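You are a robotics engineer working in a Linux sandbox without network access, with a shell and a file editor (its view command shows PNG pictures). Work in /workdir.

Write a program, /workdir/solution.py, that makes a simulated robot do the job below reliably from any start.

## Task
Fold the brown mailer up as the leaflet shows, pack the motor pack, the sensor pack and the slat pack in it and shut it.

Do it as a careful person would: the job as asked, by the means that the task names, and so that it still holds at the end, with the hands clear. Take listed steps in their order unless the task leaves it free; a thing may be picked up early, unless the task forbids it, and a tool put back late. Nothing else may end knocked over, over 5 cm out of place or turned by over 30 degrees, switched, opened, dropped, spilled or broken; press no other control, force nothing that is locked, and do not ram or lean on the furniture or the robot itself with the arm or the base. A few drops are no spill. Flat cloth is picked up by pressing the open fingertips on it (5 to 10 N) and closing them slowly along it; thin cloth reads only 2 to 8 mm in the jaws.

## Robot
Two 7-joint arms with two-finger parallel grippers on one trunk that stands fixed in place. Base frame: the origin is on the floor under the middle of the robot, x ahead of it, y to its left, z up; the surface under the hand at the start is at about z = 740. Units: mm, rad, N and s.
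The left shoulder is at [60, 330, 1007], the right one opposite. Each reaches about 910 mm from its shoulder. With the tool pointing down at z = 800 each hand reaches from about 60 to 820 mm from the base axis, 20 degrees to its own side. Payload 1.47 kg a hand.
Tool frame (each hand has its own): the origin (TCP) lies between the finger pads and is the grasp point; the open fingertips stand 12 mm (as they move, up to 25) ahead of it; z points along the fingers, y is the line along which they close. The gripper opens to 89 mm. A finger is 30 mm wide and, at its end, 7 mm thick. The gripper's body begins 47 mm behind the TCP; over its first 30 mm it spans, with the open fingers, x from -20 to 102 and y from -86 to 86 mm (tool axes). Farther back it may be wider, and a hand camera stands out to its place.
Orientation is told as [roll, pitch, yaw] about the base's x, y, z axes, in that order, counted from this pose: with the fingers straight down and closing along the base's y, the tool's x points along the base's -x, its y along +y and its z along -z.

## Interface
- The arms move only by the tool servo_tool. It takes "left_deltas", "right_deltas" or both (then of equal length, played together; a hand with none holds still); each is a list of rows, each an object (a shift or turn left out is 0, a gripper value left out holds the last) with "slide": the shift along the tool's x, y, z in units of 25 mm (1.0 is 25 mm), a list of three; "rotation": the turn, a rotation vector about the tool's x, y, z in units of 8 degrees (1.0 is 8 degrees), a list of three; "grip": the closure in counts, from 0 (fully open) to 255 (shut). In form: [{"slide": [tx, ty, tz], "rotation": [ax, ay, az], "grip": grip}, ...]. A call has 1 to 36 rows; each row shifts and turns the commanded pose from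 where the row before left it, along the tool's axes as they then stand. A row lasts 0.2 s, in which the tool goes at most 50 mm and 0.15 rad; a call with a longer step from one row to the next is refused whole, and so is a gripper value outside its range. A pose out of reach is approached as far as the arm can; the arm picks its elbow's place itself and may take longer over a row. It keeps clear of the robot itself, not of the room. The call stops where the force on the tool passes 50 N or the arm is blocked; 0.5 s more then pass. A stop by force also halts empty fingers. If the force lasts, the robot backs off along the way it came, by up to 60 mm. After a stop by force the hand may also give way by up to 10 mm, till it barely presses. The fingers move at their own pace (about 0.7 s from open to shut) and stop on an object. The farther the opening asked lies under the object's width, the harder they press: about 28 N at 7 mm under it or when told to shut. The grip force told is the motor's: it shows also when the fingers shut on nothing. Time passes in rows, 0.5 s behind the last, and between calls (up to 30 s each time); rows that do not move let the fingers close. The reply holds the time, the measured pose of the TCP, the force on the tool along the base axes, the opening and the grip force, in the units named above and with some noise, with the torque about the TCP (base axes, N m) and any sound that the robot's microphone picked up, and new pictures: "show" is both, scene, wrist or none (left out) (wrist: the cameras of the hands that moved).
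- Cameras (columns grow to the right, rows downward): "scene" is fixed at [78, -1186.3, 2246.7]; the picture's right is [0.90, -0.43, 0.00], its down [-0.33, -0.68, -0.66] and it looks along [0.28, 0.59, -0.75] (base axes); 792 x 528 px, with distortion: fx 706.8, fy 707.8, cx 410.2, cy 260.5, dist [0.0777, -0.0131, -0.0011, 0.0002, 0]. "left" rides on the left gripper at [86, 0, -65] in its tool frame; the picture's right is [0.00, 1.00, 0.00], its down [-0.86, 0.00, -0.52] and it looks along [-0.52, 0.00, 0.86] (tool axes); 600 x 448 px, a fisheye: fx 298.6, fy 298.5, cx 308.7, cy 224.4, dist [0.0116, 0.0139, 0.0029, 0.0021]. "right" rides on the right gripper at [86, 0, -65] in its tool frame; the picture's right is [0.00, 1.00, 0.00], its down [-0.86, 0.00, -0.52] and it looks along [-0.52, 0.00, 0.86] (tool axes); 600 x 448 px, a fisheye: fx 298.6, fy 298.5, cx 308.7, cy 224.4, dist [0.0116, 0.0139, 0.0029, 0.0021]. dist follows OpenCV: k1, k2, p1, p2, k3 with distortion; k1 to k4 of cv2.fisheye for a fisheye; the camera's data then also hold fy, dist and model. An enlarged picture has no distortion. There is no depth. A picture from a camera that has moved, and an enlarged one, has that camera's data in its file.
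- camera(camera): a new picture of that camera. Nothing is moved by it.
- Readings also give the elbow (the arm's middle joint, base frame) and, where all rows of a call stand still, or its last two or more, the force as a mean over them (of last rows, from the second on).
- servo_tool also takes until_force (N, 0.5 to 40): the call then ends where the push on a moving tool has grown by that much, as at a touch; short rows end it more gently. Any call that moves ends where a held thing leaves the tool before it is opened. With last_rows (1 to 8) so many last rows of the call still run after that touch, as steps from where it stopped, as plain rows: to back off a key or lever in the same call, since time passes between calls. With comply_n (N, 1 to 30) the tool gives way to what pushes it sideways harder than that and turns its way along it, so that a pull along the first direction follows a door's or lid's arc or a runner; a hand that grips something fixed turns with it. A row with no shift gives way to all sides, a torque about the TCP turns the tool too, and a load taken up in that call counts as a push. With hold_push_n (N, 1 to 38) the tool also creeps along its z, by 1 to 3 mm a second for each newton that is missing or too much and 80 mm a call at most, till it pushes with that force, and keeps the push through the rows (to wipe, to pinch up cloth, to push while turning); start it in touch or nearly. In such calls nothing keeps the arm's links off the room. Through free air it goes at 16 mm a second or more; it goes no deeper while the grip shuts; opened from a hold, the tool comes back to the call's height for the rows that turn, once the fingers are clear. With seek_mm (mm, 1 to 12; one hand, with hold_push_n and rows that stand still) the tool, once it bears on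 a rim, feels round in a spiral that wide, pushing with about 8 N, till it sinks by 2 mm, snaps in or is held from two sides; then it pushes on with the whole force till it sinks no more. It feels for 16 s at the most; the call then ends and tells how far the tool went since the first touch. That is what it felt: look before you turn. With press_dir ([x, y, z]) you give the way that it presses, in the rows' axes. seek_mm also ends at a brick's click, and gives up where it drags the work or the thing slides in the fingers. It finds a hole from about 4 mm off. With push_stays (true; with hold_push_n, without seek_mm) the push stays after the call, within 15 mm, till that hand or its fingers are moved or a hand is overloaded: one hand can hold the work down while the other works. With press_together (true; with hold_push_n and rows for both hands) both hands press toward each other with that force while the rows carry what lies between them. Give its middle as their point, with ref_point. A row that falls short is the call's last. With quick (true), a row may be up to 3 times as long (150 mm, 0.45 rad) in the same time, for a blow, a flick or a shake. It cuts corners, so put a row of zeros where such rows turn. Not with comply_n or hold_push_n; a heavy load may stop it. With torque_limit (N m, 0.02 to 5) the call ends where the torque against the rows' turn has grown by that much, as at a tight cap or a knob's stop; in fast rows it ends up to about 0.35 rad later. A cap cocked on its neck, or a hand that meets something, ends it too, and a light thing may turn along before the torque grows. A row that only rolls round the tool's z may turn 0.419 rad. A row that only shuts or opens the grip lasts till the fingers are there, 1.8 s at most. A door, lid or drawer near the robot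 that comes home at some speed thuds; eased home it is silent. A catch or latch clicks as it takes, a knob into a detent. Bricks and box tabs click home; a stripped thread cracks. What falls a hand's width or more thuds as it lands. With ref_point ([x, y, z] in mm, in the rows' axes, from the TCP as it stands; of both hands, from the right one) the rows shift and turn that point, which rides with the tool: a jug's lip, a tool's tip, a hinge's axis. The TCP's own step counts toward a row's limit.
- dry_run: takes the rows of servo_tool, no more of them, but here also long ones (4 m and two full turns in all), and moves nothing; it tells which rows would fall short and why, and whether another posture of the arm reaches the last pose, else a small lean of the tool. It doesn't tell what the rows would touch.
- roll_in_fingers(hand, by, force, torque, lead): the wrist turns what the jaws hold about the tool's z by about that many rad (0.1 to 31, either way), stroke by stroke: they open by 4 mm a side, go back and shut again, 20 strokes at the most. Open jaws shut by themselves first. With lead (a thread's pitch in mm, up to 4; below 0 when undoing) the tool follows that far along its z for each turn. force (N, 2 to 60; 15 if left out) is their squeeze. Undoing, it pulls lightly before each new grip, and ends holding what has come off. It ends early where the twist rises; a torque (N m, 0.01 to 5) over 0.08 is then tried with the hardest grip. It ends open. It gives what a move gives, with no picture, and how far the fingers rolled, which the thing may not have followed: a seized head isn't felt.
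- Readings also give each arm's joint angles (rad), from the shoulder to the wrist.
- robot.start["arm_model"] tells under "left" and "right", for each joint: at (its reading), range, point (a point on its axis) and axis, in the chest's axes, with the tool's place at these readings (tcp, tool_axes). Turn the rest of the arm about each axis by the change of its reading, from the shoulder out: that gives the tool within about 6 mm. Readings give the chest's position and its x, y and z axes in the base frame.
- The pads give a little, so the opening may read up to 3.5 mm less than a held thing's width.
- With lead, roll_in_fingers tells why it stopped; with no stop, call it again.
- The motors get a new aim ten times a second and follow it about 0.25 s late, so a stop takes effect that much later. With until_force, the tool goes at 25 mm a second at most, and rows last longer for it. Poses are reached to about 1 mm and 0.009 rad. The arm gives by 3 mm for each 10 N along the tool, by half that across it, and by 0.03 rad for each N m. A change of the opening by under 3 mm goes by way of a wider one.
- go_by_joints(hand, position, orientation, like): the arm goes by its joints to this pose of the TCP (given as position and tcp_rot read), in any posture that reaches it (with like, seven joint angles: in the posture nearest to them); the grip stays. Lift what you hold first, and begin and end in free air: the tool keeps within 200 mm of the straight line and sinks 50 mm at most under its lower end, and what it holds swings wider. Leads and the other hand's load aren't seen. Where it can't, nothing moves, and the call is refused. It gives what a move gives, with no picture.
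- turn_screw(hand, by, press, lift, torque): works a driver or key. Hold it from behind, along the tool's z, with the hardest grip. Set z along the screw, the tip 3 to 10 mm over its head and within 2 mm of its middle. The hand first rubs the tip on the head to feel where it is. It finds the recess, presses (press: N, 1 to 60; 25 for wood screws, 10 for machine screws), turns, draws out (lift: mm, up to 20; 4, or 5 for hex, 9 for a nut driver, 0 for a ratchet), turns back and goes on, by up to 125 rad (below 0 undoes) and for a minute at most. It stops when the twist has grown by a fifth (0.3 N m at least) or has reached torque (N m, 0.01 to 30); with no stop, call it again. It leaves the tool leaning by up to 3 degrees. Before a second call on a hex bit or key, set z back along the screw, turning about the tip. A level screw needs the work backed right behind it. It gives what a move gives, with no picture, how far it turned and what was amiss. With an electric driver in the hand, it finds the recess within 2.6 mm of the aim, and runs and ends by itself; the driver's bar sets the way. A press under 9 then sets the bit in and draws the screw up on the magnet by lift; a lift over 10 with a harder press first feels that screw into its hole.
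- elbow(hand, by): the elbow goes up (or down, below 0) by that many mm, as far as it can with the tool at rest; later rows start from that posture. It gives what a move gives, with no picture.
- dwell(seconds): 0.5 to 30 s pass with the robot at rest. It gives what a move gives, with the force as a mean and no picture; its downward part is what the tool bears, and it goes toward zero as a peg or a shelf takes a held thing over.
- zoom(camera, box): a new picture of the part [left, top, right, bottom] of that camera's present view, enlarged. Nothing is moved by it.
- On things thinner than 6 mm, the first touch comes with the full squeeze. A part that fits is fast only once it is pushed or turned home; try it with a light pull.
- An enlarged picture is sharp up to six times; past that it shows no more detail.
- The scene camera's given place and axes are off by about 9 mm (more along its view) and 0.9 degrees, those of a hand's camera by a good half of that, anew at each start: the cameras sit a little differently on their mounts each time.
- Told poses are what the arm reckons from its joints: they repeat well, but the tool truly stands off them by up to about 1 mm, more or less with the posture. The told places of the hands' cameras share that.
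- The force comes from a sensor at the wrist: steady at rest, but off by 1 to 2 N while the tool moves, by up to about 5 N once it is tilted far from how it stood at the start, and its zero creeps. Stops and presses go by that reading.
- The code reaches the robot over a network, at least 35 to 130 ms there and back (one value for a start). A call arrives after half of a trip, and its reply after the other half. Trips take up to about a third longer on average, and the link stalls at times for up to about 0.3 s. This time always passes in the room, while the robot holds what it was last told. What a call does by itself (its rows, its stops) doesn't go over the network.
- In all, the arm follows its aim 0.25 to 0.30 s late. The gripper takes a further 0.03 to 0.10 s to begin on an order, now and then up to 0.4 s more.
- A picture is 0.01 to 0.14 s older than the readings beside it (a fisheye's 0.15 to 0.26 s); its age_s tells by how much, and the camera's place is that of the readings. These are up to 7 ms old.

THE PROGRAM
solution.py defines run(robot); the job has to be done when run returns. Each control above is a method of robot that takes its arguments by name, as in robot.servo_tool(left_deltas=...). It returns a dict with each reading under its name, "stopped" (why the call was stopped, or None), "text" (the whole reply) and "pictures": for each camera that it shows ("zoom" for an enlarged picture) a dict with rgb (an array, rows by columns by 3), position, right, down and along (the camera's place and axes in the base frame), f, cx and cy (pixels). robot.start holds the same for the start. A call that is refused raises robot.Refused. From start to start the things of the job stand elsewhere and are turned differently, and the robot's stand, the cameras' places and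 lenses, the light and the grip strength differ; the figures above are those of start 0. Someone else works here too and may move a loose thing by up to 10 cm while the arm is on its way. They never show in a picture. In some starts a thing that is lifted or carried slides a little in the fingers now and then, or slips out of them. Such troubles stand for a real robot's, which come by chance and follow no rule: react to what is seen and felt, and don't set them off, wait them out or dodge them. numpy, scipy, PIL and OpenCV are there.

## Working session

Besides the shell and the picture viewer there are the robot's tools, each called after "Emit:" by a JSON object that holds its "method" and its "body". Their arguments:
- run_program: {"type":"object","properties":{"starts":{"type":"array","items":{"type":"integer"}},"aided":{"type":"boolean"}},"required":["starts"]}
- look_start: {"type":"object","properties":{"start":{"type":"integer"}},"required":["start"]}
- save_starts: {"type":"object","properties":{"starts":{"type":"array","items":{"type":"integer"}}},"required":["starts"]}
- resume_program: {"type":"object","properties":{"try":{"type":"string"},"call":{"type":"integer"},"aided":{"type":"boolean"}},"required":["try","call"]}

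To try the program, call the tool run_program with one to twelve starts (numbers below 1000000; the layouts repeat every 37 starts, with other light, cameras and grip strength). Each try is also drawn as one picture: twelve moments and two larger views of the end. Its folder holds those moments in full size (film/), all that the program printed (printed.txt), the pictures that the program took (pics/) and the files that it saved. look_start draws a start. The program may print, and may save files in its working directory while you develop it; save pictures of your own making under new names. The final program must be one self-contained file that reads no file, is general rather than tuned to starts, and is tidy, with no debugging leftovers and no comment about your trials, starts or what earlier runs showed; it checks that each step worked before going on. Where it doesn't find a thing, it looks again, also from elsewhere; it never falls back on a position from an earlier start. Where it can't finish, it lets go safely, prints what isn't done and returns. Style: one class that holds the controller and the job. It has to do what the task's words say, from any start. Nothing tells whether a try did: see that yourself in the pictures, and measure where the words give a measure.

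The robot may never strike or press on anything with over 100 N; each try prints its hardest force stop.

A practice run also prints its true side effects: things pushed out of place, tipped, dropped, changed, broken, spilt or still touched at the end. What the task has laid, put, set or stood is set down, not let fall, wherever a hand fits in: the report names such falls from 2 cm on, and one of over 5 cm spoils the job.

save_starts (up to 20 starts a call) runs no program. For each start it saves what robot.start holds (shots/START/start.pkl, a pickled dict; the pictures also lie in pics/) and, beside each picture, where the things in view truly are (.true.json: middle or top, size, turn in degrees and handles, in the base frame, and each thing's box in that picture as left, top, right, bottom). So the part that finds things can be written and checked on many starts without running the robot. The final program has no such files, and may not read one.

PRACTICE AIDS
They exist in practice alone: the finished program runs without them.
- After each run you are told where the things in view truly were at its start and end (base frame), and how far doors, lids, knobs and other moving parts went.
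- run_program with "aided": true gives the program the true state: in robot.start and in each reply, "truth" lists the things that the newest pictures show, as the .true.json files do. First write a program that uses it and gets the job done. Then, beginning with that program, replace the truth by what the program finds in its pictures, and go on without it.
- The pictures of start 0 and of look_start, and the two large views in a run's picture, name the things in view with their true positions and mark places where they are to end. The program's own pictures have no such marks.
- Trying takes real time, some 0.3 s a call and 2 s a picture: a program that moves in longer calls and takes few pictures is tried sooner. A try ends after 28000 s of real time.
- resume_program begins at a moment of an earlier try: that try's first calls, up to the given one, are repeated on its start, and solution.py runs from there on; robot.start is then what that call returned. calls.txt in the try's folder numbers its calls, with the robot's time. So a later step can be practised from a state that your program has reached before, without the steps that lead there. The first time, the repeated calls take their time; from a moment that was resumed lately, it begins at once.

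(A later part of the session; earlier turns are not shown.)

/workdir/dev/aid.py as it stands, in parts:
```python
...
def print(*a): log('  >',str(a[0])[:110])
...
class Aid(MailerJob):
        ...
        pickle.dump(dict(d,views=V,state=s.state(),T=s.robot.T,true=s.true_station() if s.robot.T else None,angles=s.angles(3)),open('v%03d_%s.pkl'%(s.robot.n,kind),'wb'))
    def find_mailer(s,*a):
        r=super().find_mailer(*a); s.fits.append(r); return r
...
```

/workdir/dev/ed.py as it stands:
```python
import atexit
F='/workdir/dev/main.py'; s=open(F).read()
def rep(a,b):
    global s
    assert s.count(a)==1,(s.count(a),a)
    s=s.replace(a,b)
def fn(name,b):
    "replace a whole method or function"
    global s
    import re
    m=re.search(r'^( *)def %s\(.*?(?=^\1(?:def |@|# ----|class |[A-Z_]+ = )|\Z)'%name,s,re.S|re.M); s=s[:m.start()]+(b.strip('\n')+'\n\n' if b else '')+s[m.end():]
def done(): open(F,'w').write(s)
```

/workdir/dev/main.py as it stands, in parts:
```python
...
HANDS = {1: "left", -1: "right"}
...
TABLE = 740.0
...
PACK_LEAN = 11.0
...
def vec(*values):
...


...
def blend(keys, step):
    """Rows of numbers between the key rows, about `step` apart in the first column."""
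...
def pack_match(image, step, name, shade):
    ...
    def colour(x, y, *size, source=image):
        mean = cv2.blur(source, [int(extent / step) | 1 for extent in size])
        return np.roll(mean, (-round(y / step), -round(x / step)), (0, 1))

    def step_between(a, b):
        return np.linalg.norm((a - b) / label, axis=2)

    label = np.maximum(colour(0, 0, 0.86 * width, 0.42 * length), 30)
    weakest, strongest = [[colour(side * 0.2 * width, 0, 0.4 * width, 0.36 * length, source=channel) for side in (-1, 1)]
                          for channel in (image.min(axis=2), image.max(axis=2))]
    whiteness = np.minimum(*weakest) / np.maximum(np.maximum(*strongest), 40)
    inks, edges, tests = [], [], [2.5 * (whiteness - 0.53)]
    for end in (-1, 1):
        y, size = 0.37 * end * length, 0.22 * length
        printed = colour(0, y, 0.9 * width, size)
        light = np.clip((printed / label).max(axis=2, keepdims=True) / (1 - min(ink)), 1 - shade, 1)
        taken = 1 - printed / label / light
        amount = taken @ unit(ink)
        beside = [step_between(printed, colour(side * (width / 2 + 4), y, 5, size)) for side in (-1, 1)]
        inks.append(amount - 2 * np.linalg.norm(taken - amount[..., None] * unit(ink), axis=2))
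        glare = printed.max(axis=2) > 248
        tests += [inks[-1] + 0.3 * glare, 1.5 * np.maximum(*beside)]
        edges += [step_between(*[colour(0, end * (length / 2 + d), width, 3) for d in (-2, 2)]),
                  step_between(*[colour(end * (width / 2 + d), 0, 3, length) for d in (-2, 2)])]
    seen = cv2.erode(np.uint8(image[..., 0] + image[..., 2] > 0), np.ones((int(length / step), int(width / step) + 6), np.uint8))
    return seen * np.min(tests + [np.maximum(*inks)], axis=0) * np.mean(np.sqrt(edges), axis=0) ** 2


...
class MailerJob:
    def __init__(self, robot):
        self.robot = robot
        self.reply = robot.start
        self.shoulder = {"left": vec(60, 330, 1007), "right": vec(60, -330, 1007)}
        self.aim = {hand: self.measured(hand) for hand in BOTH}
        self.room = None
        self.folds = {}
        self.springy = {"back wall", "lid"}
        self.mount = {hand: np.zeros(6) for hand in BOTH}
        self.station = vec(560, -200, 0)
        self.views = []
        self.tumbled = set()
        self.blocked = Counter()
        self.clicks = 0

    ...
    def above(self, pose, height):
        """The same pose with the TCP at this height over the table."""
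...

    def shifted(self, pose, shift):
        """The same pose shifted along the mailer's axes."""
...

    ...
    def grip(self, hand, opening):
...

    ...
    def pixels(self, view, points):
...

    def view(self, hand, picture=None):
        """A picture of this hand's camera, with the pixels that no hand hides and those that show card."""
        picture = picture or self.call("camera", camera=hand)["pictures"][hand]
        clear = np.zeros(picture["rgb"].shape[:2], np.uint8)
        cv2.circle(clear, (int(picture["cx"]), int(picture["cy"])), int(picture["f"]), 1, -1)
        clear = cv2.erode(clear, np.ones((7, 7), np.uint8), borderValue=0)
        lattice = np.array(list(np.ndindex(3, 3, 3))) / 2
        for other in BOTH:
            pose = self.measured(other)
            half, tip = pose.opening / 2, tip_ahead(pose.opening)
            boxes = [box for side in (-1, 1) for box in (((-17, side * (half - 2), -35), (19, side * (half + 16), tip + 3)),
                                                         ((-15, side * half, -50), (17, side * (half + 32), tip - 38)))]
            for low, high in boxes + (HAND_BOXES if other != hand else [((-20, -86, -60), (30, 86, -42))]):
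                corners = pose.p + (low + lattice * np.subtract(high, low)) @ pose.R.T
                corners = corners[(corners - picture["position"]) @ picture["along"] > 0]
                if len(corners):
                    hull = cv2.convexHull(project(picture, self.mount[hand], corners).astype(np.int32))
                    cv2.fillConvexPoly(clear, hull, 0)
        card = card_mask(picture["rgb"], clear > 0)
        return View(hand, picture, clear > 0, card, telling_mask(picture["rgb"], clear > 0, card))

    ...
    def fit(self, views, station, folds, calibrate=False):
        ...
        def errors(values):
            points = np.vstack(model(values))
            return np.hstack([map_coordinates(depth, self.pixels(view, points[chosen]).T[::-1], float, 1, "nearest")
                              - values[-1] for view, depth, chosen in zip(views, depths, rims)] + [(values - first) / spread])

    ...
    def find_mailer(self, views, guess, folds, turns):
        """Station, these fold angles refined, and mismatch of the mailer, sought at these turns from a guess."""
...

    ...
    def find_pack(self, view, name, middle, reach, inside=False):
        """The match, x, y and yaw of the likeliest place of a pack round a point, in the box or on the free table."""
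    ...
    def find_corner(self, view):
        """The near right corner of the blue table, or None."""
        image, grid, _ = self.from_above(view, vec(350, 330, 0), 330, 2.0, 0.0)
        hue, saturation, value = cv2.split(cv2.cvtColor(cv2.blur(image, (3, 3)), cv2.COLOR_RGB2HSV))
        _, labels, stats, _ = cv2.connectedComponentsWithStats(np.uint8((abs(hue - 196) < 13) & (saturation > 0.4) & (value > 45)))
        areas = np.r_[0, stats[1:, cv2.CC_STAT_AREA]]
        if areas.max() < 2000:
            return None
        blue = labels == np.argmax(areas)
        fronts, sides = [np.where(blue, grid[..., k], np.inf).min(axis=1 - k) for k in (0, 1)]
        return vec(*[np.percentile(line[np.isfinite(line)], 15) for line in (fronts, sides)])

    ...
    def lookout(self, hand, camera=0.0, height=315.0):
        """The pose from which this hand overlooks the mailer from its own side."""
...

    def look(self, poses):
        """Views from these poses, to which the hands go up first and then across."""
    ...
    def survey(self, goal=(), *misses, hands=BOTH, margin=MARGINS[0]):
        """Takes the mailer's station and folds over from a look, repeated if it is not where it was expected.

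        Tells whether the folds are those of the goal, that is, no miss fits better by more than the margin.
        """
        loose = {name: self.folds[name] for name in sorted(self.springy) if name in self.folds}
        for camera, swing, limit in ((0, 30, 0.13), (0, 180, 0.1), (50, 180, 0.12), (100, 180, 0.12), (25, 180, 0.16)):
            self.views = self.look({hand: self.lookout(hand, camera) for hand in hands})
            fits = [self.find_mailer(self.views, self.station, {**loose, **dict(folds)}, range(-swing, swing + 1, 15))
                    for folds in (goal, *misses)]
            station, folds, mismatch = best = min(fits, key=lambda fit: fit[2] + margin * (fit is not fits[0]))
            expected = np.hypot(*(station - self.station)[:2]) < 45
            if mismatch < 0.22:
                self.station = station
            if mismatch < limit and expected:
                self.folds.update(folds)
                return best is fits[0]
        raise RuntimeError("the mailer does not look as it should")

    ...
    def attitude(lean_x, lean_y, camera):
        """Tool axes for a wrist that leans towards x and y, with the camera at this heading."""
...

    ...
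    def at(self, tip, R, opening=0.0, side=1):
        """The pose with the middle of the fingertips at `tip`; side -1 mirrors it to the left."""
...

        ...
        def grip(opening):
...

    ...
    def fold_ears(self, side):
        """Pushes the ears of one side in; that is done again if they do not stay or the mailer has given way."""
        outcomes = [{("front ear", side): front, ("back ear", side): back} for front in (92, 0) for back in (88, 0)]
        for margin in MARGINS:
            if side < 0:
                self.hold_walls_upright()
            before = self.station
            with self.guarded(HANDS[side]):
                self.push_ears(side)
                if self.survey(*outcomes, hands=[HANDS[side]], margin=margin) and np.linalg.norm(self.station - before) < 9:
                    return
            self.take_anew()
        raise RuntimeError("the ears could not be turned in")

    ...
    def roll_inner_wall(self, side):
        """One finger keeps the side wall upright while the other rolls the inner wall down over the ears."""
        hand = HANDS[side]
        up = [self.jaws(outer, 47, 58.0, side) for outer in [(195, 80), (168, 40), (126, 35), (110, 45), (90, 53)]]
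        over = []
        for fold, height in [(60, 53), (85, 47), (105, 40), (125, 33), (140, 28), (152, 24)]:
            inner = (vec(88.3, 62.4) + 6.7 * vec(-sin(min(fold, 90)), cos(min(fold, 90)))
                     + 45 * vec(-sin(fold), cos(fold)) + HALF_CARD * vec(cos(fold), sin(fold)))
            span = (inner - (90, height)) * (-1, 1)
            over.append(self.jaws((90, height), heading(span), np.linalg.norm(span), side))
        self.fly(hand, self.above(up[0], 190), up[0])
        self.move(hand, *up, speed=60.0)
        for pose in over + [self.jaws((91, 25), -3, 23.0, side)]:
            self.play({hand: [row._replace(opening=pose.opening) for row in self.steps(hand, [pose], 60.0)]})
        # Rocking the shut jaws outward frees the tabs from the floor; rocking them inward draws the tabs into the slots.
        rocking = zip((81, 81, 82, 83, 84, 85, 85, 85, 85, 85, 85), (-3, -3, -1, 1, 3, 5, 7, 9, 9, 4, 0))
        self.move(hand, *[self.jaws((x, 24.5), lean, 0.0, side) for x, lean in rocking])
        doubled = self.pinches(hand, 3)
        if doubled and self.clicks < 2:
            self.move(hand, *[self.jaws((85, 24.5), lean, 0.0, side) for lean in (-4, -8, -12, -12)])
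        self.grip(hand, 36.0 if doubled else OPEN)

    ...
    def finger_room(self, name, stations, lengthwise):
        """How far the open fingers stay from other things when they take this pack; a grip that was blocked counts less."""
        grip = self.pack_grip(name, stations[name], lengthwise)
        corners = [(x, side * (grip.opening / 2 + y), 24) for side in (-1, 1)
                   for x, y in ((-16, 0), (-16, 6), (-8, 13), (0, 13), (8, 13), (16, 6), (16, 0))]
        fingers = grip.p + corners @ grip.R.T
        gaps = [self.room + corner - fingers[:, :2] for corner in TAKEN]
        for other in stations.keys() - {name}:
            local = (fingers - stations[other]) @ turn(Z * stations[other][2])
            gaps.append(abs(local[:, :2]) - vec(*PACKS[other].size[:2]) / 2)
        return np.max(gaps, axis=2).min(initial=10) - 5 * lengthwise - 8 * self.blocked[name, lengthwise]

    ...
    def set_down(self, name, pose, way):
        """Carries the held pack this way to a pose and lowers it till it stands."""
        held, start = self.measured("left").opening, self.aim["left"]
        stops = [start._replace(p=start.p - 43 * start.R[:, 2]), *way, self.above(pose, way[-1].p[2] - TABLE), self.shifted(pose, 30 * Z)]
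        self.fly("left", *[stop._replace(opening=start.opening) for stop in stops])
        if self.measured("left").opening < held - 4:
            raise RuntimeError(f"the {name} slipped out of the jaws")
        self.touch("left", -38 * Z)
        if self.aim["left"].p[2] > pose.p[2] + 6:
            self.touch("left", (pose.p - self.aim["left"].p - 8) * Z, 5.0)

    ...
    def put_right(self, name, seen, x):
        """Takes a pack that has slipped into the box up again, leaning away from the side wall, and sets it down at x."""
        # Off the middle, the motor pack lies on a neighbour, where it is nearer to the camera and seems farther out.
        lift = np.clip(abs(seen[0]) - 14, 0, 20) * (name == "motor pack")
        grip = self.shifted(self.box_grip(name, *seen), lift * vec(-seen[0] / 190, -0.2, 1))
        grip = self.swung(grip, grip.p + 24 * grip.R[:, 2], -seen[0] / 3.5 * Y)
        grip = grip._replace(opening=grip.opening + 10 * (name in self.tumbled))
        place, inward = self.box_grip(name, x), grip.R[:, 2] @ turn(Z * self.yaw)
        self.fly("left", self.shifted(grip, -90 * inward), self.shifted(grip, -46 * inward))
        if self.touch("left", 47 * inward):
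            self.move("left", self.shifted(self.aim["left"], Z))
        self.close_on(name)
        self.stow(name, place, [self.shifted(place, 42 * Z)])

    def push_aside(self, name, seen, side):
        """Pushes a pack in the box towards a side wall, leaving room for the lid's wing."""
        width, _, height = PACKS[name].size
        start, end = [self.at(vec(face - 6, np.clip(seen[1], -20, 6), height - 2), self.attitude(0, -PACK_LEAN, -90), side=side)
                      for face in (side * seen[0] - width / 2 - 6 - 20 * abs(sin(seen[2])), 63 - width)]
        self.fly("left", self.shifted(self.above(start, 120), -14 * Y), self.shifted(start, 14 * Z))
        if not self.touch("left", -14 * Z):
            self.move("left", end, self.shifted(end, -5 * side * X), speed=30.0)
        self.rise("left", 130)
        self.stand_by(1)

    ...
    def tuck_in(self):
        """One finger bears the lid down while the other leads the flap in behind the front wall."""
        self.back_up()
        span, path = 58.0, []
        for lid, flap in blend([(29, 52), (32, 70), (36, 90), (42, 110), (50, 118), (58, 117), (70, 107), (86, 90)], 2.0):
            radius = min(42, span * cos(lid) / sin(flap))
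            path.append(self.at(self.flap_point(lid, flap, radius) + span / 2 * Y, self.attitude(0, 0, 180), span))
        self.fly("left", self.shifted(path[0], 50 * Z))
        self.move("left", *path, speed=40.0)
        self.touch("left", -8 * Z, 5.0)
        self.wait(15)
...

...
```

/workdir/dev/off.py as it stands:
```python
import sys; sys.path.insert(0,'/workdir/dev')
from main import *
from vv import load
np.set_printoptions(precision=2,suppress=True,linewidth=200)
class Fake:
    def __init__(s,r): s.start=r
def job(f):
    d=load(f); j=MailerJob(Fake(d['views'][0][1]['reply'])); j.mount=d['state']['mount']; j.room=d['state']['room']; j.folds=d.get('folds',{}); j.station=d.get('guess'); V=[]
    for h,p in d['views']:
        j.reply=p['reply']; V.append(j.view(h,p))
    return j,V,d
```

```bash
cd /workdir/dev; python3 - <<'E'
from ed import *
rep("        self.views = []\n","")
rep("            self.views = self.look({hand: self.lookout(hand, camera) for hand in hands})\n            fits = [self.find_mailer(self.views,","            views = self.look({hand: self.lookout(hand, camera) for hand in hands})\n            fits = [self.find_mailer(views,")
done()
s=open('aid.py').read()
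s=s.replace("    def find_mailer(s,*a):","    def look(s,p):\n        s.views=super().look(p); return s.views\n    def find_mailer(s,*a):")
open('aid.py','w').write(s)
E
cd ..; python3 -m pyflakes dev/main.py 2>&1 | head; awk 'length>120{print FILENAME":"FNR": "length}' dev/main.py; python3 - <<'E'
import re
s=open('/workdir/dev/main.py').read()
for n in set(re.findall(r'def (\w+)',s))|set(re.findall(r'^([A-Z_]+) =',s,re.M))|set(re.findall(r'self\.(\w+) =',s)):
    if len(re.findall(r'\b%s\b'%n,s))<2: print('unused',n)
E
```

```text
python3.13: No module named pyflakes
dev/main.py:204: 121
dev/main.py:220: 129
dev/main.py:422: 124
dev/main.py:481: 126
dev/main.py:530: 131
dev/main.py:939: 124
dev/main.py:1029: 121
dev/main.py:1110: 124
dev/main.py:1150: 138
dev/main.py:1218: 122
dev/main.py:1234: 128
dev/main.py:1323: 122
unused __init__
```

```bash
cd /workdir/dev; python3 - <<'E'
from ed import *
rep('''    weakest, strongest = [[colour(side * 0.2 * width, 0, 0.4 * width, 0.36 * length, source=channel) for side in (-1, 1)]
                          for channel in (image.min(axis=2), image.max(axis=2))]''','''    weakest, strongest = [[colour(side * 0.2 * width, 0, 0.4 * width, 0.36 * length, source=channel)
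                           for side in (-1, 1)] for channel in (image.min(axis=2), image.max(axis=2))]''')
rep('''    seen = cv2.erode(np.uint8(image[..., 0] + image[..., 2] > 0), np.ones((int(length / step), int(width / step) + 6), np.uint8))''','''    footprint = np.ones((int(length / step), int(width / step) + 6), np.uint8)
    seen = cv2.erode(np.uint8(image[..., 0] + image[..., 2] > 0), footprint)''')
rep('''            boxes = [box for side in (-1, 1) for box in (((-17, side * (half - 2), -35), (19, side * (half + 16), tip + 3)),
                                                         ((-15, side * half, -50), (17, side * (half + 32), tip - 38)))]''','''            boxes = [box for side in (-1, 1)
                     for box in (((-17, side * (half - 2), -35), (19, side * (half + 16), tip + 3)),
                                 ((-15, side * half, -50), (17, side * (half + 32), tip - 38)))]''')
rep('''            return np.hstack([map_coordinates(depth, self.pixels(view, points[chosen]).T[::-1], float, 1, "nearest")
                              - values[-1] for view, depth, chosen in zip(views, depths, rims)] + [(values - first) / spread])''','''            inside = [map_coordinates(depth, self.pixels(view, points[chosen]).T[::-1], float, 1, "nearest")
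                      for view, depth, chosen in zip(views, depths, rims)]
            return np.r_[np.hstack(inside) - values[-1], (values - first) / spread]''')
rep('''        _, labels, stats, _ = cv2.connectedComponentsWithStats(np.uint8((abs(hue - 196) < 13) & (saturation > 0.4) & (value > 45)))''','''        bluish = (abs(hue - 196) < 13) & (saturation > 0.4) & (value > 45)
        _, labels, stats, _ = cv2.connectedComponentsWithStats(np.uint8(bluish))''')
rep('''                if self.survey(*outcomes, hands=[HANDS[side]], margin=margin) and np.linalg.norm(self.station - before) < 9:
''','''                folded = self.survey(*outcomes, hands=[HANDS[side]], margin=margin)
                if folded and np.linalg.norm(self.station - before) < 9:
''')
rep("# Rocking the shut jaws outward frees the tabs from the floor; rocking them inward draws the tabs into the slots.","# Rocked outward, the shut jaws lift the tabs off the floor; rocked inward, they draw them into the slots.")
rep('"""How far the open fingers stay from other things when they take this pack; a grip that was blocked counts less."""','"""How far the open fingers stay from other things round this pack, less what speaks against that grip."""')
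rep('''        stops = [start._replace(p=start.p - 43 * start.R[:, 2]), *way, self.above(pose, way[-1].p[2] - TABLE), self.shifted(pose, 30 * Z)]''','''        stops = [start._replace(p=start.p - 43 * start.R[:, 2]), *way,
                 self.above(pose, way[-1].p[2] - TABLE), self.shifted(pose, 30 * Z)]''')
rep('''"""Takes a pack that has slipped into the box up again, leaning away from the side wall, and sets it down at x."""''','''"""Takes up a pack that has slipped into the box, leaning away from the side wall, and sets it down at x."""''')
rep('''        start, end = [self.at(vec(face - 6, np.clip(seen[1], -20, 6), height - 2), self.attitude(0, -PACK_LEAN, -90), side=side)
''','''        R = self.attitude(0, -PACK_LEAN, -90)
        start, end = [self.at(vec(face - 6, np.clip(seen[1], -20, 6), height - 2), R, side=side)
''')
rep('''        span, path = 58.0, []
        for lid, flap in blend([(29, 52), (32, 70), (36, 90), (42, 110), (50, 118), (58, 117), (70, 107), (86, 90)], 2.0):''','''        span, path = 58.0, []
        keys = [(29, 52), (32, 70), (36, 90), (42, 110), (50, 118), (58, 117), (70, 107), (86, 90)]
        for lid, flap in blend(keys, 2.0):''')
done()
E
cd ..; awk 'length>120{print FILENAME":"FNR": "length}' dev/main.py; cat dev/mock.py | head -50; timeout 500 python3 dev/mock.py 0,0,520,-200,-100 2>&1 | tail -8; timeout 200 python3 - <<'E'
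import sys; sys.path.insert(0,'/workdir/dev')
from off import *
j,V,d=job('/workdir/runs/067_start420/v159_rfe.pkl')
print(j.find_mailer(V,j.station,{'back wall':74},range(-30,31,15)))
j,V,d=job('/workdir/runs/067_start420/v380_inside.pkl')
print(j.find_pack(V[0],'motor pack',j.station,80,True)); print(j.find_corner(V[0]))
E
```

```text
"""kinematic dry run of the whole plan: reach, j7, hand-hand, hand-room, hand-mailer in flights"""
import sys,pickle,importlib.util,os
import check
from check import np,vec,turn,Z,Rotation,TOOL_DOWN,Pose,ik,dist,gp
os.chdir('/tmp'); open('log.txt','w')
spec=importlib.util.spec_from_file_location('sol','/workdir/solution.py'); S=importlib.util.module_from_spec(spec); spec.loader.exec_module(S)
class Rob:
    class Refused(Exception): pass
    def __init__(s,n):
        s.start=pickle.load(open(f'/workdir/shots/{n}/start.pkl','rb')); s.r={k:v for k,v in s.start.items() if k!='pictures'}; s.r.update(stopped=None,text=''); s.worst={}
    def pose(s,h): return Pose(vec(*s.r[h+'_position']),Rotation.from_euler('xyz',s.r[h+'_tcp_rot']).as_matrix()@TOOL_DOWN,s.r[h+'_opening'])
    def note(s,k,v,lim,x=''):
        if v<lim and v<s.worst.get(k,(1e9,))[0]: s.worst[k]=(round(v,1),x)
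    def servo_tool(s,**a):
        f=sys._getframe(1); st=[]
        while f: st.append(f.f_code.co_name); f=f.f_back
        who=[n for n in st if n not in('f','send','play','move','fly','press','rise','together','touch','look','hold','grip','call')][0]
        H=[h for h in('left','right') if h+'_deltas' in a]; j=s.job
        for i in range(len(a[H[0]+'_deltas'])):
            for h in H:
                r=a[h+'_deltas'][i]; p=s.pose(h); assert np.linalg.norm(r['slide'])<=2 and np.linalg.norm(r['rotation'])*8<8.59,(who,r)
                s.r[h+'_position']=p.p+p.R@r['slide']*25; s.r[h+'_tcp_rot']=Rotation.from_matrix(p.R@turn(vec(*r['rotation'])*8)@TOOL_DOWN).as_euler('xyz'); s.r[h+'_opening']=88.8*(1-r['grip']/255)
            s.r['clock']=round(s.r['clock']+.2,1)
            if i%2 and i<len(a[H[0]+'_deltas'])-1: continue
            k=(who,)
            s.note(k+('hands',),dist(s.pose('left'),gp(s.pose('right')),())[0],20)
            for h in H:
                p=s.pose(h); q,e=ik(h,p); s.note(k+(h,'reach'),-e,-2,((p.p-j.origin)@turn(Z*j.yaw)).round()); s.note(k+(h,'j7'),3.14-abs(q[6]),.2)
                if j.room is not None:
                    G=gp(p)-vec(*j.room,740)
                    for n,lo,hi in(('basket',(0,-1100,0),(520,-765,85)),('shirt',(178,-245,0),(418,-25,42)),('leaflet',(528,-1100,0),(630,-505,350)),('pack',(44,-71,0),(116,-29,26))):
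                        if n!='pack' or not {'park_packs','fill_box','fold_wings_and_flap','shut_lid'}&set(st): s.note(k+(h,n),np.maximum(lo-G,G-hi).max(1).min(),12)
                if ('fly' in st or 'look' in st):
                    d=dist(p,np.vstack(S.mailer_outlines(j.station,j.folds)),()); s.note(k+(h,'mailer'),d[0],1.5,d[1])
        s.r['clock']+=.6
        return dict(s.r)
    def dwell(s,seconds): s.r['clock']+=seconds; return dict(s.r)
    def camera(s,camera): return dict(pictures=s.start['pictures'],text='')
class Dry(S.Aid):
    last=None; keep=lambda *a,**k:0; loud=1e9; inside={}; step=''
    def find_mailer(s,views,guess,folds,turns):
        r=(s.first if s.room is None else guess),folds,0.03; return r
    def survey(s,goal=(),*a,**k):
        s.folds.update(goal); return S.MailerJob.survey(s,goal,*a,**k)
    def fit(s,v,st,f,**k): return st,{**f,"lid":90}
    def view(s,*a): return None
    def straighten(s,h,p): s.fly(h,p)
    held={}
    def pinches(s,h,n=None): return s.aim[h].opening==0 and s.held.get(h)
    def lid_angle(s): s.mismatch=lambda *a:-a[2]['lid']; return S.MailerJob.lid_angle(s)
0,0,520,-200,-100 857 s 394 calls
   push_ears left shirt 2.3 
   crease_lid hands 13.3 
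   tuck_in hands 10.8 
   press_lid left mailer -1.7 pad

(array([493.5 , -66.24,  90.89]), {'back wall': np.float64(72.95266839500084)}, np.float64(0.06146227789105738))
[  0.37 482.15  41.47  90.  ]
[366. 332.]
```

```bash
cd /workdir; cp dev/main.py solution.py; cp dev/main.py dev/main_v7.py
```

```text
(no output)
```

Emit:
{"method": "run_program", "body": {"starts": [1000,1001,1002,1003,1004,1005,1006,1007,1008,1009,1010,1011]}}

```text
start 1000: the program ran to its end; ended at 1335 s after 643 calls; force stops 0; side effects: none; picture: runs/075_start1000/film.png
truly, at the start (base frame, mm): brown mailer middle [561.0, -71.0, 741.0], turned -60.0 degrees; motor pack middle [426.0, 152.0, 753.0], turned -71.0 degrees; brown mailer inside top [564.0, -69.0, 743.0], turned -60.0 degrees; sensor pack middle [464.0, 261.0, 750.0], turned 106.0 degrees; slat pack middle [423.0, 347.0, 750.0], turned 142.0 degrees; brown mailer front wall middle [488.0, -113.0, 741.0], turned to 0.0 degrees (shut 90.0, open 0.0); brown mailer left front ear middle [434.0, -18.0, 741.0], turned to -0.0 degrees (shut 90.0, open 0.0); brown mailer right front ear middle [543.0, -206.0, 741.0], turned to -0.0 degrees (shut 90.0, open 0.0); brown mailer left outer wall middle [501.0, 32.0, 741.0], turned to -0.0 degrees (shut 90.0, open 0.0); folded pink t-shirt middle [650.0, 247.0, 771.0], turned -89.0 degrees; brown mailer right outer wall middle [620.0, -173.0, 741.0], turned to -0.0 degrees (shut 90.0, open 0.0); brown mailer left wall top middle [484.0, 62.0, 741.0], turned to 0.0 degrees (shut 90.0, open 0.0); folded pink t-shirt middle [658.0, 252.0, 750.0], turned -91.0 degrees; brown mailer left inner wall middle [467.0, 90.0, 741.0], turned to 0.0 degrees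 (shut 90.0, open 0.0); brown mailer right wall top middle [638.0, -203.0, 741.0], turned to 0.0 degrees (shut 90.0, open 0.0); brown mailer back wall middle [634.0, -28.0, 741.0], turned to -0.0 degrees (shut 90.0, open 0.0)
truly, at the end (base frame, mm): brown mailer lid middle [451.0, 38.0, 800.0], turned to 91.3 degrees (shut 90.0, open 0.0); brown mailer back wall middle [398.0, 37.0, 772.0], turned to 91.3 degrees (shut 90.0, open 0.0); brown mailer left wall top middle [454.0, -47.0, 803.0], turned to 88.8 degrees (shut 90.0, open 0.0); brown mailer right wall top middle [449.0, 124.0, 802.0], turned to 91.9 degrees (shut 90.0, open 0.0); brown mailer left lid wing middle [453.0, -37.0, 778.0], turned to 95.2 degrees (shut 90.0, open 0.0); brown mailer right lid wing middle [448.0, 113.0, 778.0], turned to 95.4 degrees (shut 90.0, open 0.0); brown mailer left inner wall middle [454.0, -43.0, 773.0], turned to 90.5 degrees (shut 90.0, open 0.0); brown mailer right inner wall middle [449.0, 120.0, 772.0], turned to 87.5 degrees (shut 90.0, open 0.0); brown mailer left outer wall middle [454.0, -50.0, 772.0], turned to 89.5 degrees (shut 90.0, open 0.0); brown mailer right outer wall middle [449.0, 127.0, 772.0], turned to 89.6 degrees (shut 90.0, open 0.0); brown mailer tuck flap middle [503.0, 40.0, 771.0], turned to 88.2 degrees (shut 90.0, open 0.0); brown mailer front wall middle [507.0, 40.0, 772.0], turned to 86.8 degrees (shut 90.0, open 0.0); brown mailer left front ear middle [486.0, -46.0, 772.0], turned to 89.4 degrees (shut 90.0, open 0.0); folded pink t-shirt middle [650.0, 247.0, 771.0], turned -89.0 degrees; folded pink t-shirt middle [658.0, 252.0, 750.0], turned -91.0 degrees; motor clamp middle [500.0, 555.0, 758.0], turned -90.0 degrees
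truly, parts that move: brown mailer front wall turns from 90 (shut) to 0 (open) degrees: 0 at the start, 0 to 136.5 on the way, 86.8 at the end; brown mailer left front ear turns from 90 (shut) to 0 (open) degrees: -0 at the start, -4.3 to 157.9 on the way, 89.4 at the end; brown mailer right front ear turns from 90 (shut) to 0 (open) degrees: -0 at the start, -4.3 to 160.9 on the way, 89.4 at the end; brown mailer left outer wall turns from 90 (shut) to 0 (open) degrees: -0 at the start, -0.1 to 93.4 on the way, 89.5 at the end; brown mailer right outer wall turns from 90 (shut) to 0 (open) degrees: -0 at the start, -0 to 90.4 on the way, 89.6 at the end; brown mailer left wall top turns from 90 (shut) to 0 (open) degrees: 0 at the start, -9.5 to 98.8 on the way, 88.8 at the end; brown mailer left inner wall turns from 90 (shut) to 0 (open) degrees: 0 at the start, -11.9 to 108.7 on the way, 90.5 at the end; brown mailer right wall top turns from 90 (shut) to 0 (open) degrees: 0 at the start, 0 to 99.6 on the way, 91.9 at the end
Drawing back: the motor pack slipped out of the jaws.
Drawing back: the motor pack slipped out of the jaws.
The mailer is folded, packed and shut.

start 1001: the program ran to its end; ended at 944 s after 417 calls; force stops 0; side effects: none; picture: runs/075_start1001/film.png
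truly, at the start (base frame, mm): brown mailer middle [526.0, -192.0, 741.0], turned -127.0 degrees; motor pack middle [430.0, 22.0, 753.0], turned -92.0 degrees; brown mailer inside top [529.0, -194.0, 743.0], turned -127.0 degrees; sensor pack middle [456.0, 92.0, 750.0], turned 115.0 degrees; slat pack middle [468.0, 241.0, 750.0], turned 149.0 degrees; brown mailer right lid wing middle [600.0, -372.0, 741.0], turned to 0.0 degrees (shut 90.0, open 0.0); brown mailer right back ear middle [527.0, -328.0, 741.0], turned to 0.0 degrees (shut 90.0, open 0.0); brown mailer lid middle [660.0, -293.0, 741.0], turned to -0.0 degrees (shut 90.0, open 0.0); brown mailer back wall middle [594.0, -243.0, 741.0], turned to -0.0 degrees (shut 90.0, open 0.0); brown mailer right outer wall middle [454.0, -287.0, 741.0], turned to -0.0 degrees (shut 90.0, open 0.0); brown mailer right wall top middle [434.0, -313.0, 741.0], turned to 0.0 degrees (shut 90.0, open 0.0); brown mailer right inner wall middle [414.0, -340.0, 741.0], turned to 0.0 degrees (shut 90.0, open 0.0); brown mailer tuck flap middle [723.0, -340.0, 741.0], turned to -0.0 degrees (shut 90.0, open 0.0); folded pink t-shirt middle [650.0, 147.0, 771.0], turned -89.0 degrees; brown mailer left front ear middle [526.0, -55.0, 741.0], turned to -0.0 degrees (shut 90.0, open 0.0); folded pink t-shirt middle [658.0, 152.0, 750.0], turned -91.0 degrees
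truly, at the end (base frame, mm): brown mailer lid middle [449.0, 41.0, 800.0], turned to 91.3 degrees (shut 90.0, open 0.0); brown mailer back wall middle [396.0, 41.0, 772.0], turned to 91.3 degrees (shut 90.0, open 0.0); brown mailer left wall top middle [450.0, -44.0, 803.0], turned to 89.5 degrees (shut 90.0, open 0.0); brown mailer right wall top middle [448.0, 126.0, 802.0], turned to 91.7 degrees (shut 90.0, open 0.0); brown mailer left lid wing middle [449.0, -34.0, 778.0], turned to 94.3 degrees (shut 90.0, open 0.0); brown mailer right lid wing middle [448.0, 117.0, 778.0], turned to 93.6 degrees (shut 90.0, open 0.0); brown mailer left inner wall middle [450.0, -40.0, 773.0], turned to 89.8 degrees (shut 90.0, open 0.0); brown mailer right inner wall middle [448.0, 123.0, 772.0], turned to 87.7 degrees (shut 90.0, open 0.0); brown mailer left outer wall middle [450.0, -47.0, 772.0], turned to 89.5 degrees (shut 90.0, open 0.0); brown mailer right outer wall middle [448.0, 130.0, 772.0], turned to 89.5 degrees (shut 90.0, open 0.0); brown mailer tuck flap middle [501.0, 42.0, 771.0], turned to 88.3 degrees (shut 90.0, open 0.0); brown mailer front wall middle [504.0, 42.0, 772.0], turned to 88.4 degrees (shut 90.0, open 0.0); folded pink t-shirt middle [650.0, 147.0, 771.0], turned -89.0 degrees; motor clamp middle [500.0, 455.0, 758.0], turned -90.0 degrees; folded pink t-shirt middle [658.0, 152.0, 750.0], turned -91.0 degrees; end sensor middle [570.0, 456.0, 754.0], turned -90.0 degrees
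truly, parts that move: brown mailer right lid wing turns from 90 (shut) to 0 (open) degrees: 0 at the start, 0 to 159.6 on the way, 93.6 at the end; brown mailer right back ear turns from 90 (shut) to 0 (open) degrees: 0 at the start, -1.1 to 149.6 on the way, 89.5 at the end; brown mailer lid turns from 90 (shut) to 0 (open) degrees: -0 at the start, -3.1 to 91.3 on the way, 91.3 at the end; brown mailer back wall turns from 90 (shut) to 0 (open) degrees: -0 at the start, -0 to 139.8 on the way, 91.3 at the end; brown mailer right outer wall turns from 90 (shut) to 0 (open) degrees: -0 at the start, -0 to 90.4 on the way, 89.5 at the end; brown mailer right wall top turns from 90 (shut) to 0 (open) degrees: 0 at the start, 0 to 99.6 on the way, 91.7 at the end; brown mailer right inner wall turns from 90 (shut) to 0 (open) degrees: 0 at the start, 0 to 108.7 on the way, 87.7 at the end; brown mailer tuck flap turns from 90 (shut) to 0 (open) degrees: -0 at the start, -0 to 102.3 on the way, 88.3 at the end
The mailer is folded, packed and shut.

start 1002: the program ran to its end; ended at 964 s after 434 calls; force stops 0; side effects: none; picture: runs/075_start1002/film.png
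truly, at the start (base frame, mm): brown mailer middle [611.0, -179.0, 741.0], turned -92.0 degrees; motor pack middle [401.0, -6.0, 753.0], turned -37.0 degrees; brown mailer inside top [615.0, -179.0, 743.0], turned -92.0 degrees; sensor pack middle [469.0, 112.0, 750.0], turned 92.0 degrees; slat pack middle [464.0, 214.0, 750.0], turned -31.0 degrees; brown mailer front wall middle [527.0, -176.0, 741.0], turned to 0.0 degrees (shut 90.0, open 0.0); brown mailer right front ear middle [523.0, -284.0, 741.0], turned to -0.0 degrees (shut 90.0, open 0.0); folded pink t-shirt middle [650.0, 147.0, 771.0], turned -89.0 degrees; brown mailer left front ear middle [532.0, -67.0, 741.0], turned to -0.0 degrees (shut 90.0, open 0.0); brown mailer right outer wall middle [606.0, -298.0, 741.0], turned to -0.0 degrees (shut 90.0, open 0.0); folded pink t-shirt middle [658.0, 152.0, 750.0], turned -91.0 degrees; brown mailer right wall top middle [604.0, -332.0, 741.0], turned to 0.0 degrees (shut 90.0, open 0.0); brown mailer left inner wall middle [619.0, 7.0, 741.0], turned to 0.0 degrees (shut 90.0, open 0.0); brown mailer right inner wall middle [603.0, -365.0, 741.0], turned to 0.0 degrees (shut 90.0, open 0.0); brown mailer left wall top middle [617.0, -27.0, 741.0], turned to 0.0 degrees (shut 90.0, open 0.0); brown mailer left outer wall middle [616.0, -60.0, 741.0], turned to -0.0 degrees (shut 90.0, open 0.0)
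truly, at the end (base frame, mm): brown mailer lid middle [452.0, 37.0, 800.0], turned to 91.3 degrees (shut 90.0, open 0.0); brown mailer back wall middle [399.0, 37.0, 772.0], turned to 91.3 degrees (shut 90.0, open 0.0); brown mailer left wall top middle [452.0, -49.0, 803.0], turned to 88.6 degrees (shut 90.0, open 0.0); brown mailer right wall top middle [452.0, 122.0, 802.0], turned to 91.9 degrees (shut 90.0, open 0.0); brown mailer right lid wing middle [451.0, 112.0, 778.0], turned to 92.9 degrees (shut 90.0, open 0.0); brown mailer left inner wall middle [452.0, -45.0, 773.0], turned to 90.7 degrees (shut 90.0, open 0.0); brown mailer right inner wall middle [452.0, 118.0, 772.0], turned to 87.5 degrees (shut 90.0, open 0.0); brown mailer left outer wall middle [452.0, -52.0, 772.0], turned to 89.5 degrees (shut 90.0, open 0.0); brown mailer right outer wall middle [452.0, 125.0, 772.0], turned to 89.5 degrees (shut 90.0, open 0.0); brown mailer tuck flap middle [504.0, 36.0, 771.0], turned to 88.2 degrees (shut 90.0, open 0.0); brown mailer front wall middle [508.0, 36.0, 772.0], turned to 85.7 degrees (shut 90.0, open 0.0); brown mailer left front ear middle [484.0, -49.0, 772.0], turned to 89.4 degrees (shut 90.0, open 0.0); folded pink t-shirt middle [650.0, 147.0, 771.0], turned -89.0 degrees; motor clamp middle [500.0, 455.0, 758.0], turned -90.0 degrees; folded pink t-shirt middle [658.0, 152.0, 750.0], turned -91.0 degrees; end sensor middle [570.0, 456.0, 754.0], turned -90.0 degrees
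truly, parts that move: brown mailer front wall turns from 90 (shut) to 0 (open) degrees: 0 at the start, 0 to 136.7 on the way, 85.7 at the end; brown mailer right front ear turns from 90 (shut) to 0 (open) degrees: -0 at the start, -4.6 to 160.4 on the way, 89.4 at the end; brown mailer left front ear turns from 90 (shut) to 0 (open) degrees: -0 at the start, -4.6 to 157.5 on the way, 89.4 at the end; brown mailer right outer wall turns from 90 (shut) to 0 (open) degrees: -0 at the start, -0 to 90.4 on the way, 89.5 at the end; brown mailer right wall top turns from 90 (shut) to 0 (open) degrees: 0 at the start, 0 to 98.9 on the way, 91.9 at the end; brown mailer left inner wall turns from 90 (shut) to 0 (open) degrees: 0 at the start, -0.2 to 104.7 on the way, 90.7 at the end; brown mailer right inner wall turns from 90 (shut) to 0 (open) degrees: 0 at the start, 0 to 108.9 on the way, 87.5 at the end; brown mailer left wall top turns from 90 (shut) to 0 (open) degrees: 0 at the start, 0 to 99.5 on the way, 88.6 at the end
The mailer is folded, packed and shut.

start 1003: the program ran to its end; ended at 1000 s after 442 calls; force stops 1, the hardest at 50 N; side effects: none; picture: runs/075_start1003/film.png
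truly, at the start (base frame, mm): brown mailer middle [569.0, -215.0, 741.0], turned -98.0 degrees; motor pack middle [478.0, 10.0, 753.0], turned -25.0 degrees; brown mailer inside top [573.0, -215.0, 743.0], turned -98.0 degrees; sensor pack middle [473.0, 101.0, 750.0], turned -108.0 degrees; slat pack middle [447.0, 179.0, 750.0], turned 18.0 degrees; motor clamp middle [550.0, 405.0, 758.0], turned -90.0 degrees; folded pink t-shirt middle [700.0, 97.0, 771.0], turned -89.0 degrees; brown mailer front wall middle [485.0, -203.0, 741.0], turned to 0.0 degrees (shut 90.0, open 0.0); folded pink t-shirt middle [708.0, 102.0, 750.0], turned -91.0 degrees; end sensor middle [620.0, 406.0, 754.0], turned -90.0 degrees; brown mailer right front ear middle [471.0, -311.0, 741.0], turned to -0.0 degrees (shut 90.0, open 0.0); brown mailer left inner wall middle [594.0, -31.0, 741.0], turned to 0.0 degrees (shut 90.0, open 0.0); brown mailer left front ear middle [501.0, -96.0, 741.0], turned to -0.0 degrees (shut 90.0, open 0.0); brown mailer right outer wall middle [552.0, -333.0, 741.0], turned to -0.0 degrees (shut 90.0, open 0.0); brown mailer left wall top middle [590.0, -63.0, 741.0], turned to 0.0 degrees (shut 90.0, open 0.0); black thumb nut middle [690.0, 415.0, 747.0], turned 90.0 degrees
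truly, at the end (base frame, mm): brown mailer lid middle [502.0, -8.0, 800.0], turned to 91.3 degrees (shut 90.0, open 0.0); brown mailer back wall middle [449.0, -10.0, 772.0], turned to 91.3 degrees (shut 90.0, open 0.0); brown mailer left wall top middle [506.0, -93.0, 803.0], turned to 88.0 degrees (shut 90.0, open 0.0); brown mailer right wall top middle [499.0, 77.0, 802.0], turned to 93.1 degrees (shut 90.0, open 0.0); brown mailer right lid wing middle [499.0, 67.0, 778.0], turned to 96.0 degrees (shut 90.0, open 0.0); brown mailer left inner wall middle [506.0, -89.0, 773.0], turned to 91.3 degrees (shut 90.0, open 0.0); brown mailer right inner wall middle [499.0, 73.0, 772.0], turned to 86.2 degrees (shut 90.0, open 0.0); brown mailer left outer wall middle [506.0, -97.0, 772.0], turned to 89.5 degrees (shut 90.0, open 0.0); brown mailer right outer wall middle [499.0, 80.0, 772.0], turned to 89.6 degrees (shut 90.0, open 0.0); brown mailer tuck flap middle [554.0, -6.0, 771.0], turned to 88.3 degrees (shut 90.0, open 0.0); brown mailer front wall middle [558.0, -6.0, 772.0], turned to 87.5 degrees (shut 90.0, open 0.0); folded pink t-shirt middle [700.0, 97.0, 771.0], turned -88.0 degrees; motor clamp middle [550.0, 405.0, 758.0], turned -90.0 degrees; folded pink t-shirt middle [709.0, 102.0, 750.0], turned -91.0 degrees; end sensor middle [620.0, 406.0, 754.0], turned -90.0 degrees; black thumb nut middle [690.0, 415.0, 747.0], turned 90.0 degrees
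truly, parts that move: brown mailer front wall turns from 90 (shut) to 0 (open) degrees: 0 at the start, 0 to 136.6 on the way, 87.5 at the end; brown mailer right front ear turns from 90 (shut) to 0 (open) degrees: -0 at the start, -4.5 to 159.8 on the way, 89.5 at the end; brown mailer left inner wall turns from 90 (shut) to 0 (open) degrees: 0 at the start, -0.4 to 108.9 on the way, 91.3 at the end; brown mailer left front ear turns from 90 (shut) to 0 (open) degrees: -0 at the start, -4.5 to 156.6 on the way, 89.5 at the end; brown mailer right outer wall turns from 90 (shut) to 0 (open) degrees: -0 at the start, -0.8 to 90.4 on the way, 89.6 at the end; brown mailer left wall top turns from 90 (shut) to 0 (open) degrees: 0 at the start, 0 to 98.8 on the way, 88 at the end; brown mailer right wall top turns from 90 (shut) to 0 (open) degrees: 0 at the start, 0 to 99.4 on the way, 93.1 at the end; brown mailer left outer wall turns from 90 (shut) to 0 (open) degrees: -0 at the start, -0.1 to 90.4 on the way, 89.5 at the end
The mailer is folded, packed and shut.

start 1004: the program ran to its end; ended at 954 s after 419 calls; force stops 0; side effects: none; picture: runs/075_start1004/film.png
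truly, at the start (base frame, mm): brown mailer middle [568.0, -222.0, 741.0], turned -99.0 degrees; motor pack middle [453.0, 45.0, 753.0], turned -81.0 degrees; brown mailer inside top [572.0, -222.0, 743.0], turned -99.0 degrees; sensor pack middle [462.0, 132.0, 750.0], turned -42.0 degrees; slat pack middle [397.0, 283.0, 750.0], turned -160.0 degrees; brown mailer front wall middle [485.0, -208.0, 741.0], turned to 0.0 degrees (shut 90.0, open 0.0); brown mailer right front ear middle [469.0, -316.0, 741.0], turned to -0.0 degrees (shut 90.0, open 0.0); brown mailer left front ear middle [504.0, -101.0, 741.0], turned to -0.0 degrees (shut 90.0, open 0.0); folded pink t-shirt middle [650.0, 147.0, 771.0], turned -89.0 degrees; brown mailer right outer wall middle [549.0, -339.0, 741.0], turned to -0.0 degrees (shut 90.0, open 0.0); folded pink t-shirt middle [658.0, 152.0, 750.0], turned -91.0 degrees; brown mailer right wall top middle [544.0, -373.0, 741.0], turned to 0.0 degrees (shut 90.0, open 0.0); brown mailer left outer wall middle [587.0, -104.0, 741.0], turned to -0.0 degrees (shut 90.0, open 0.0); brown mailer right inner wall middle [539.0, -406.0, 741.0], turned to 0.0 degrees (shut 90.0, open 0.0); brown mailer left inner wall middle [598.0, -38.0, 741.0], turned to 0.0 degrees (shut 90.0, open 0.0); brown mailer left wall top middle [593.0, -71.0, 741.0], turned to 0.0 degrees (shut 90.0, open 0.0)
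truly, at the end (base frame, mm): brown mailer middle [446.0, 36.0, 741.0], turned 91.0 degrees; brown mailer lid middle [446.0, 36.0, 800.0], turned to 91.3 degrees (shut 90.0, open 0.0); brown mailer back wall middle [393.0, 35.0, 772.0], turned to 91.3 degrees (shut 90.0, open 0.0); brown mailer left wall top middle [448.0, -49.0, 803.0], turned to 88.2 degrees (shut 90.0, open 0.0); brown mailer right wall top middle [444.0, 122.0, 802.0], turned to 92.0 degrees (shut 90.0, open 0.0); brown mailer left lid wing middle [447.0, -38.0, 778.0], turned to 96.0 degrees (shut 90.0, open 0.0); brown mailer right lid wing middle [443.0, 112.0, 778.0], turned to 94.3 degrees (shut 90.0, open 0.0); brown mailer left inner wall middle [448.0, -45.0, 773.0], turned to 91.2 degrees (shut 90.0, open 0.0); brown mailer right inner wall middle [444.0, 118.0, 772.0], turned to 87.4 degrees (shut 90.0, open 0.0); brown mailer left outer wall middle [449.0, -52.0, 772.0], turned to 89.5 degrees (shut 90.0, open 0.0); brown mailer right outer wall middle [444.0, 125.0, 772.0], turned to 89.6 degrees (shut 90.0, open 0.0); brown mailer tuck flap middle [498.0, 38.0, 771.0], turned to 88.3 degrees (shut 90.0, open 0.0); brown mailer front wall middle [502.0, 38.0, 772.0], turned to 87.2 degrees (shut 90.0, open 0.0); folded pink t-shirt middle [650.0, 147.0, 771.0], turned -89.0 degrees; motor clamp middle [500.0, 455.0, 758.0], turned -90.0 degrees; folded pink t-shirt middle [658.0, 152.0, 750.0], turned -91.0 degrees
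truly, parts that move: brown mailer front wall turns from 90 (shut) to 0 (open) degrees: 0 at the start, 0 to 136.3 on the way, 87.2 at the end; brown mailer right front ear turns from 90 (shut) to 0 (open) degrees: -0 at the start, -3.7 to 158.9 on the way, 89.5 at the end; brown mailer left front ear turns from 90 (shut) to 0 (open) degrees: -0 at the start, -3.7 to 155 on the way, 89.5 at the end; brown mailer right outer wall turns from 90 (shut) to 0 (open) degrees: -0 at the start, -0 to 90.4 on the way, 89.6 at the end; brown mailer right wall top turns from 90 (shut) to 0 (open) degrees: 0 at the start, 0 to 99.5 on the way, 92 at the end; brown mailer left outer wall turns from 90 (shut) to 0 (open) degrees: -0 at the start, -0.1 to 90.4 on the way, 89.5 at the end; brown mailer right inner wall turns from 90 (shut) to 0 (open) degrees: 0 at the start, 0 to 109.2 on the way, 87.4 at the end; brown mailer left inner wall turns from 90 (shut) to 0 (open) degrees: 0 at the start, -0.3 to 108.9 on the way, 91.2 at the end
The mailer is folded, packed and shut.

start 1005: the program ran to its end; ended at 990 s after 433 calls; force stops 0; side effects: none; picture: runs/075_start1005/film.png
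truly, at the start (base frame, mm): brown mailer middle [555.0, -223.0, 741.0], turned -92.0 degrees; motor pack middle [424.0, -75.0, 753.0], turned 1.0 degrees; brown mailer inside top [559.0, -223.0, 743.0], turned -92.0 degrees; sensor pack middle [447.0, 29.0, 750.0], turned 167.0 degrees; slat pack middle [445.0, 134.0, 750.0], turned 167.0 degrees; brown mailer right outer wall middle [551.0, -342.0, 741.0], turned to -0.0 degrees (shut 90.0, open 0.0); brown mailer right back ear middle [635.0, -334.0, 741.0], turned to 0.0 degrees (shut 90.0, open 0.0); brown mailer right wall top middle [550.0, -375.0, 741.0], turned to 0.0 degrees (shut 90.0, open 0.0); brown mailer right inner wall middle [549.0, -409.0, 741.0], turned to 0.0 degrees (shut 90.0, open 0.0); brown mailer right front ear middle [468.0, -329.0, 741.0], turned to -0.0 degrees (shut 90.0, open 0.0); brown mailer back wall middle [639.0, -225.0, 741.0], turned to -0.0 degrees (shut 90.0, open 0.0); brown mailer front wall middle [471.0, -220.0, 741.0], turned to 0.0 degrees (shut 90.0, open 0.0); brown mailer right lid wing middle [719.0, -327.0, 741.0], turned to 0.0 degrees (shut 90.0, open 0.0); brown mailer lid middle [722.0, -228.0, 741.0], turned to -0.0 degrees (shut 90.0, open 0.0); folded pink t-shirt middle [650.0, 97.0, 771.0], turned -89.0 degrees; brown mailer left back ear middle [641.0, -117.0, 741.0], turned to 0.0 degrees (shut 90.0, open 0.0)
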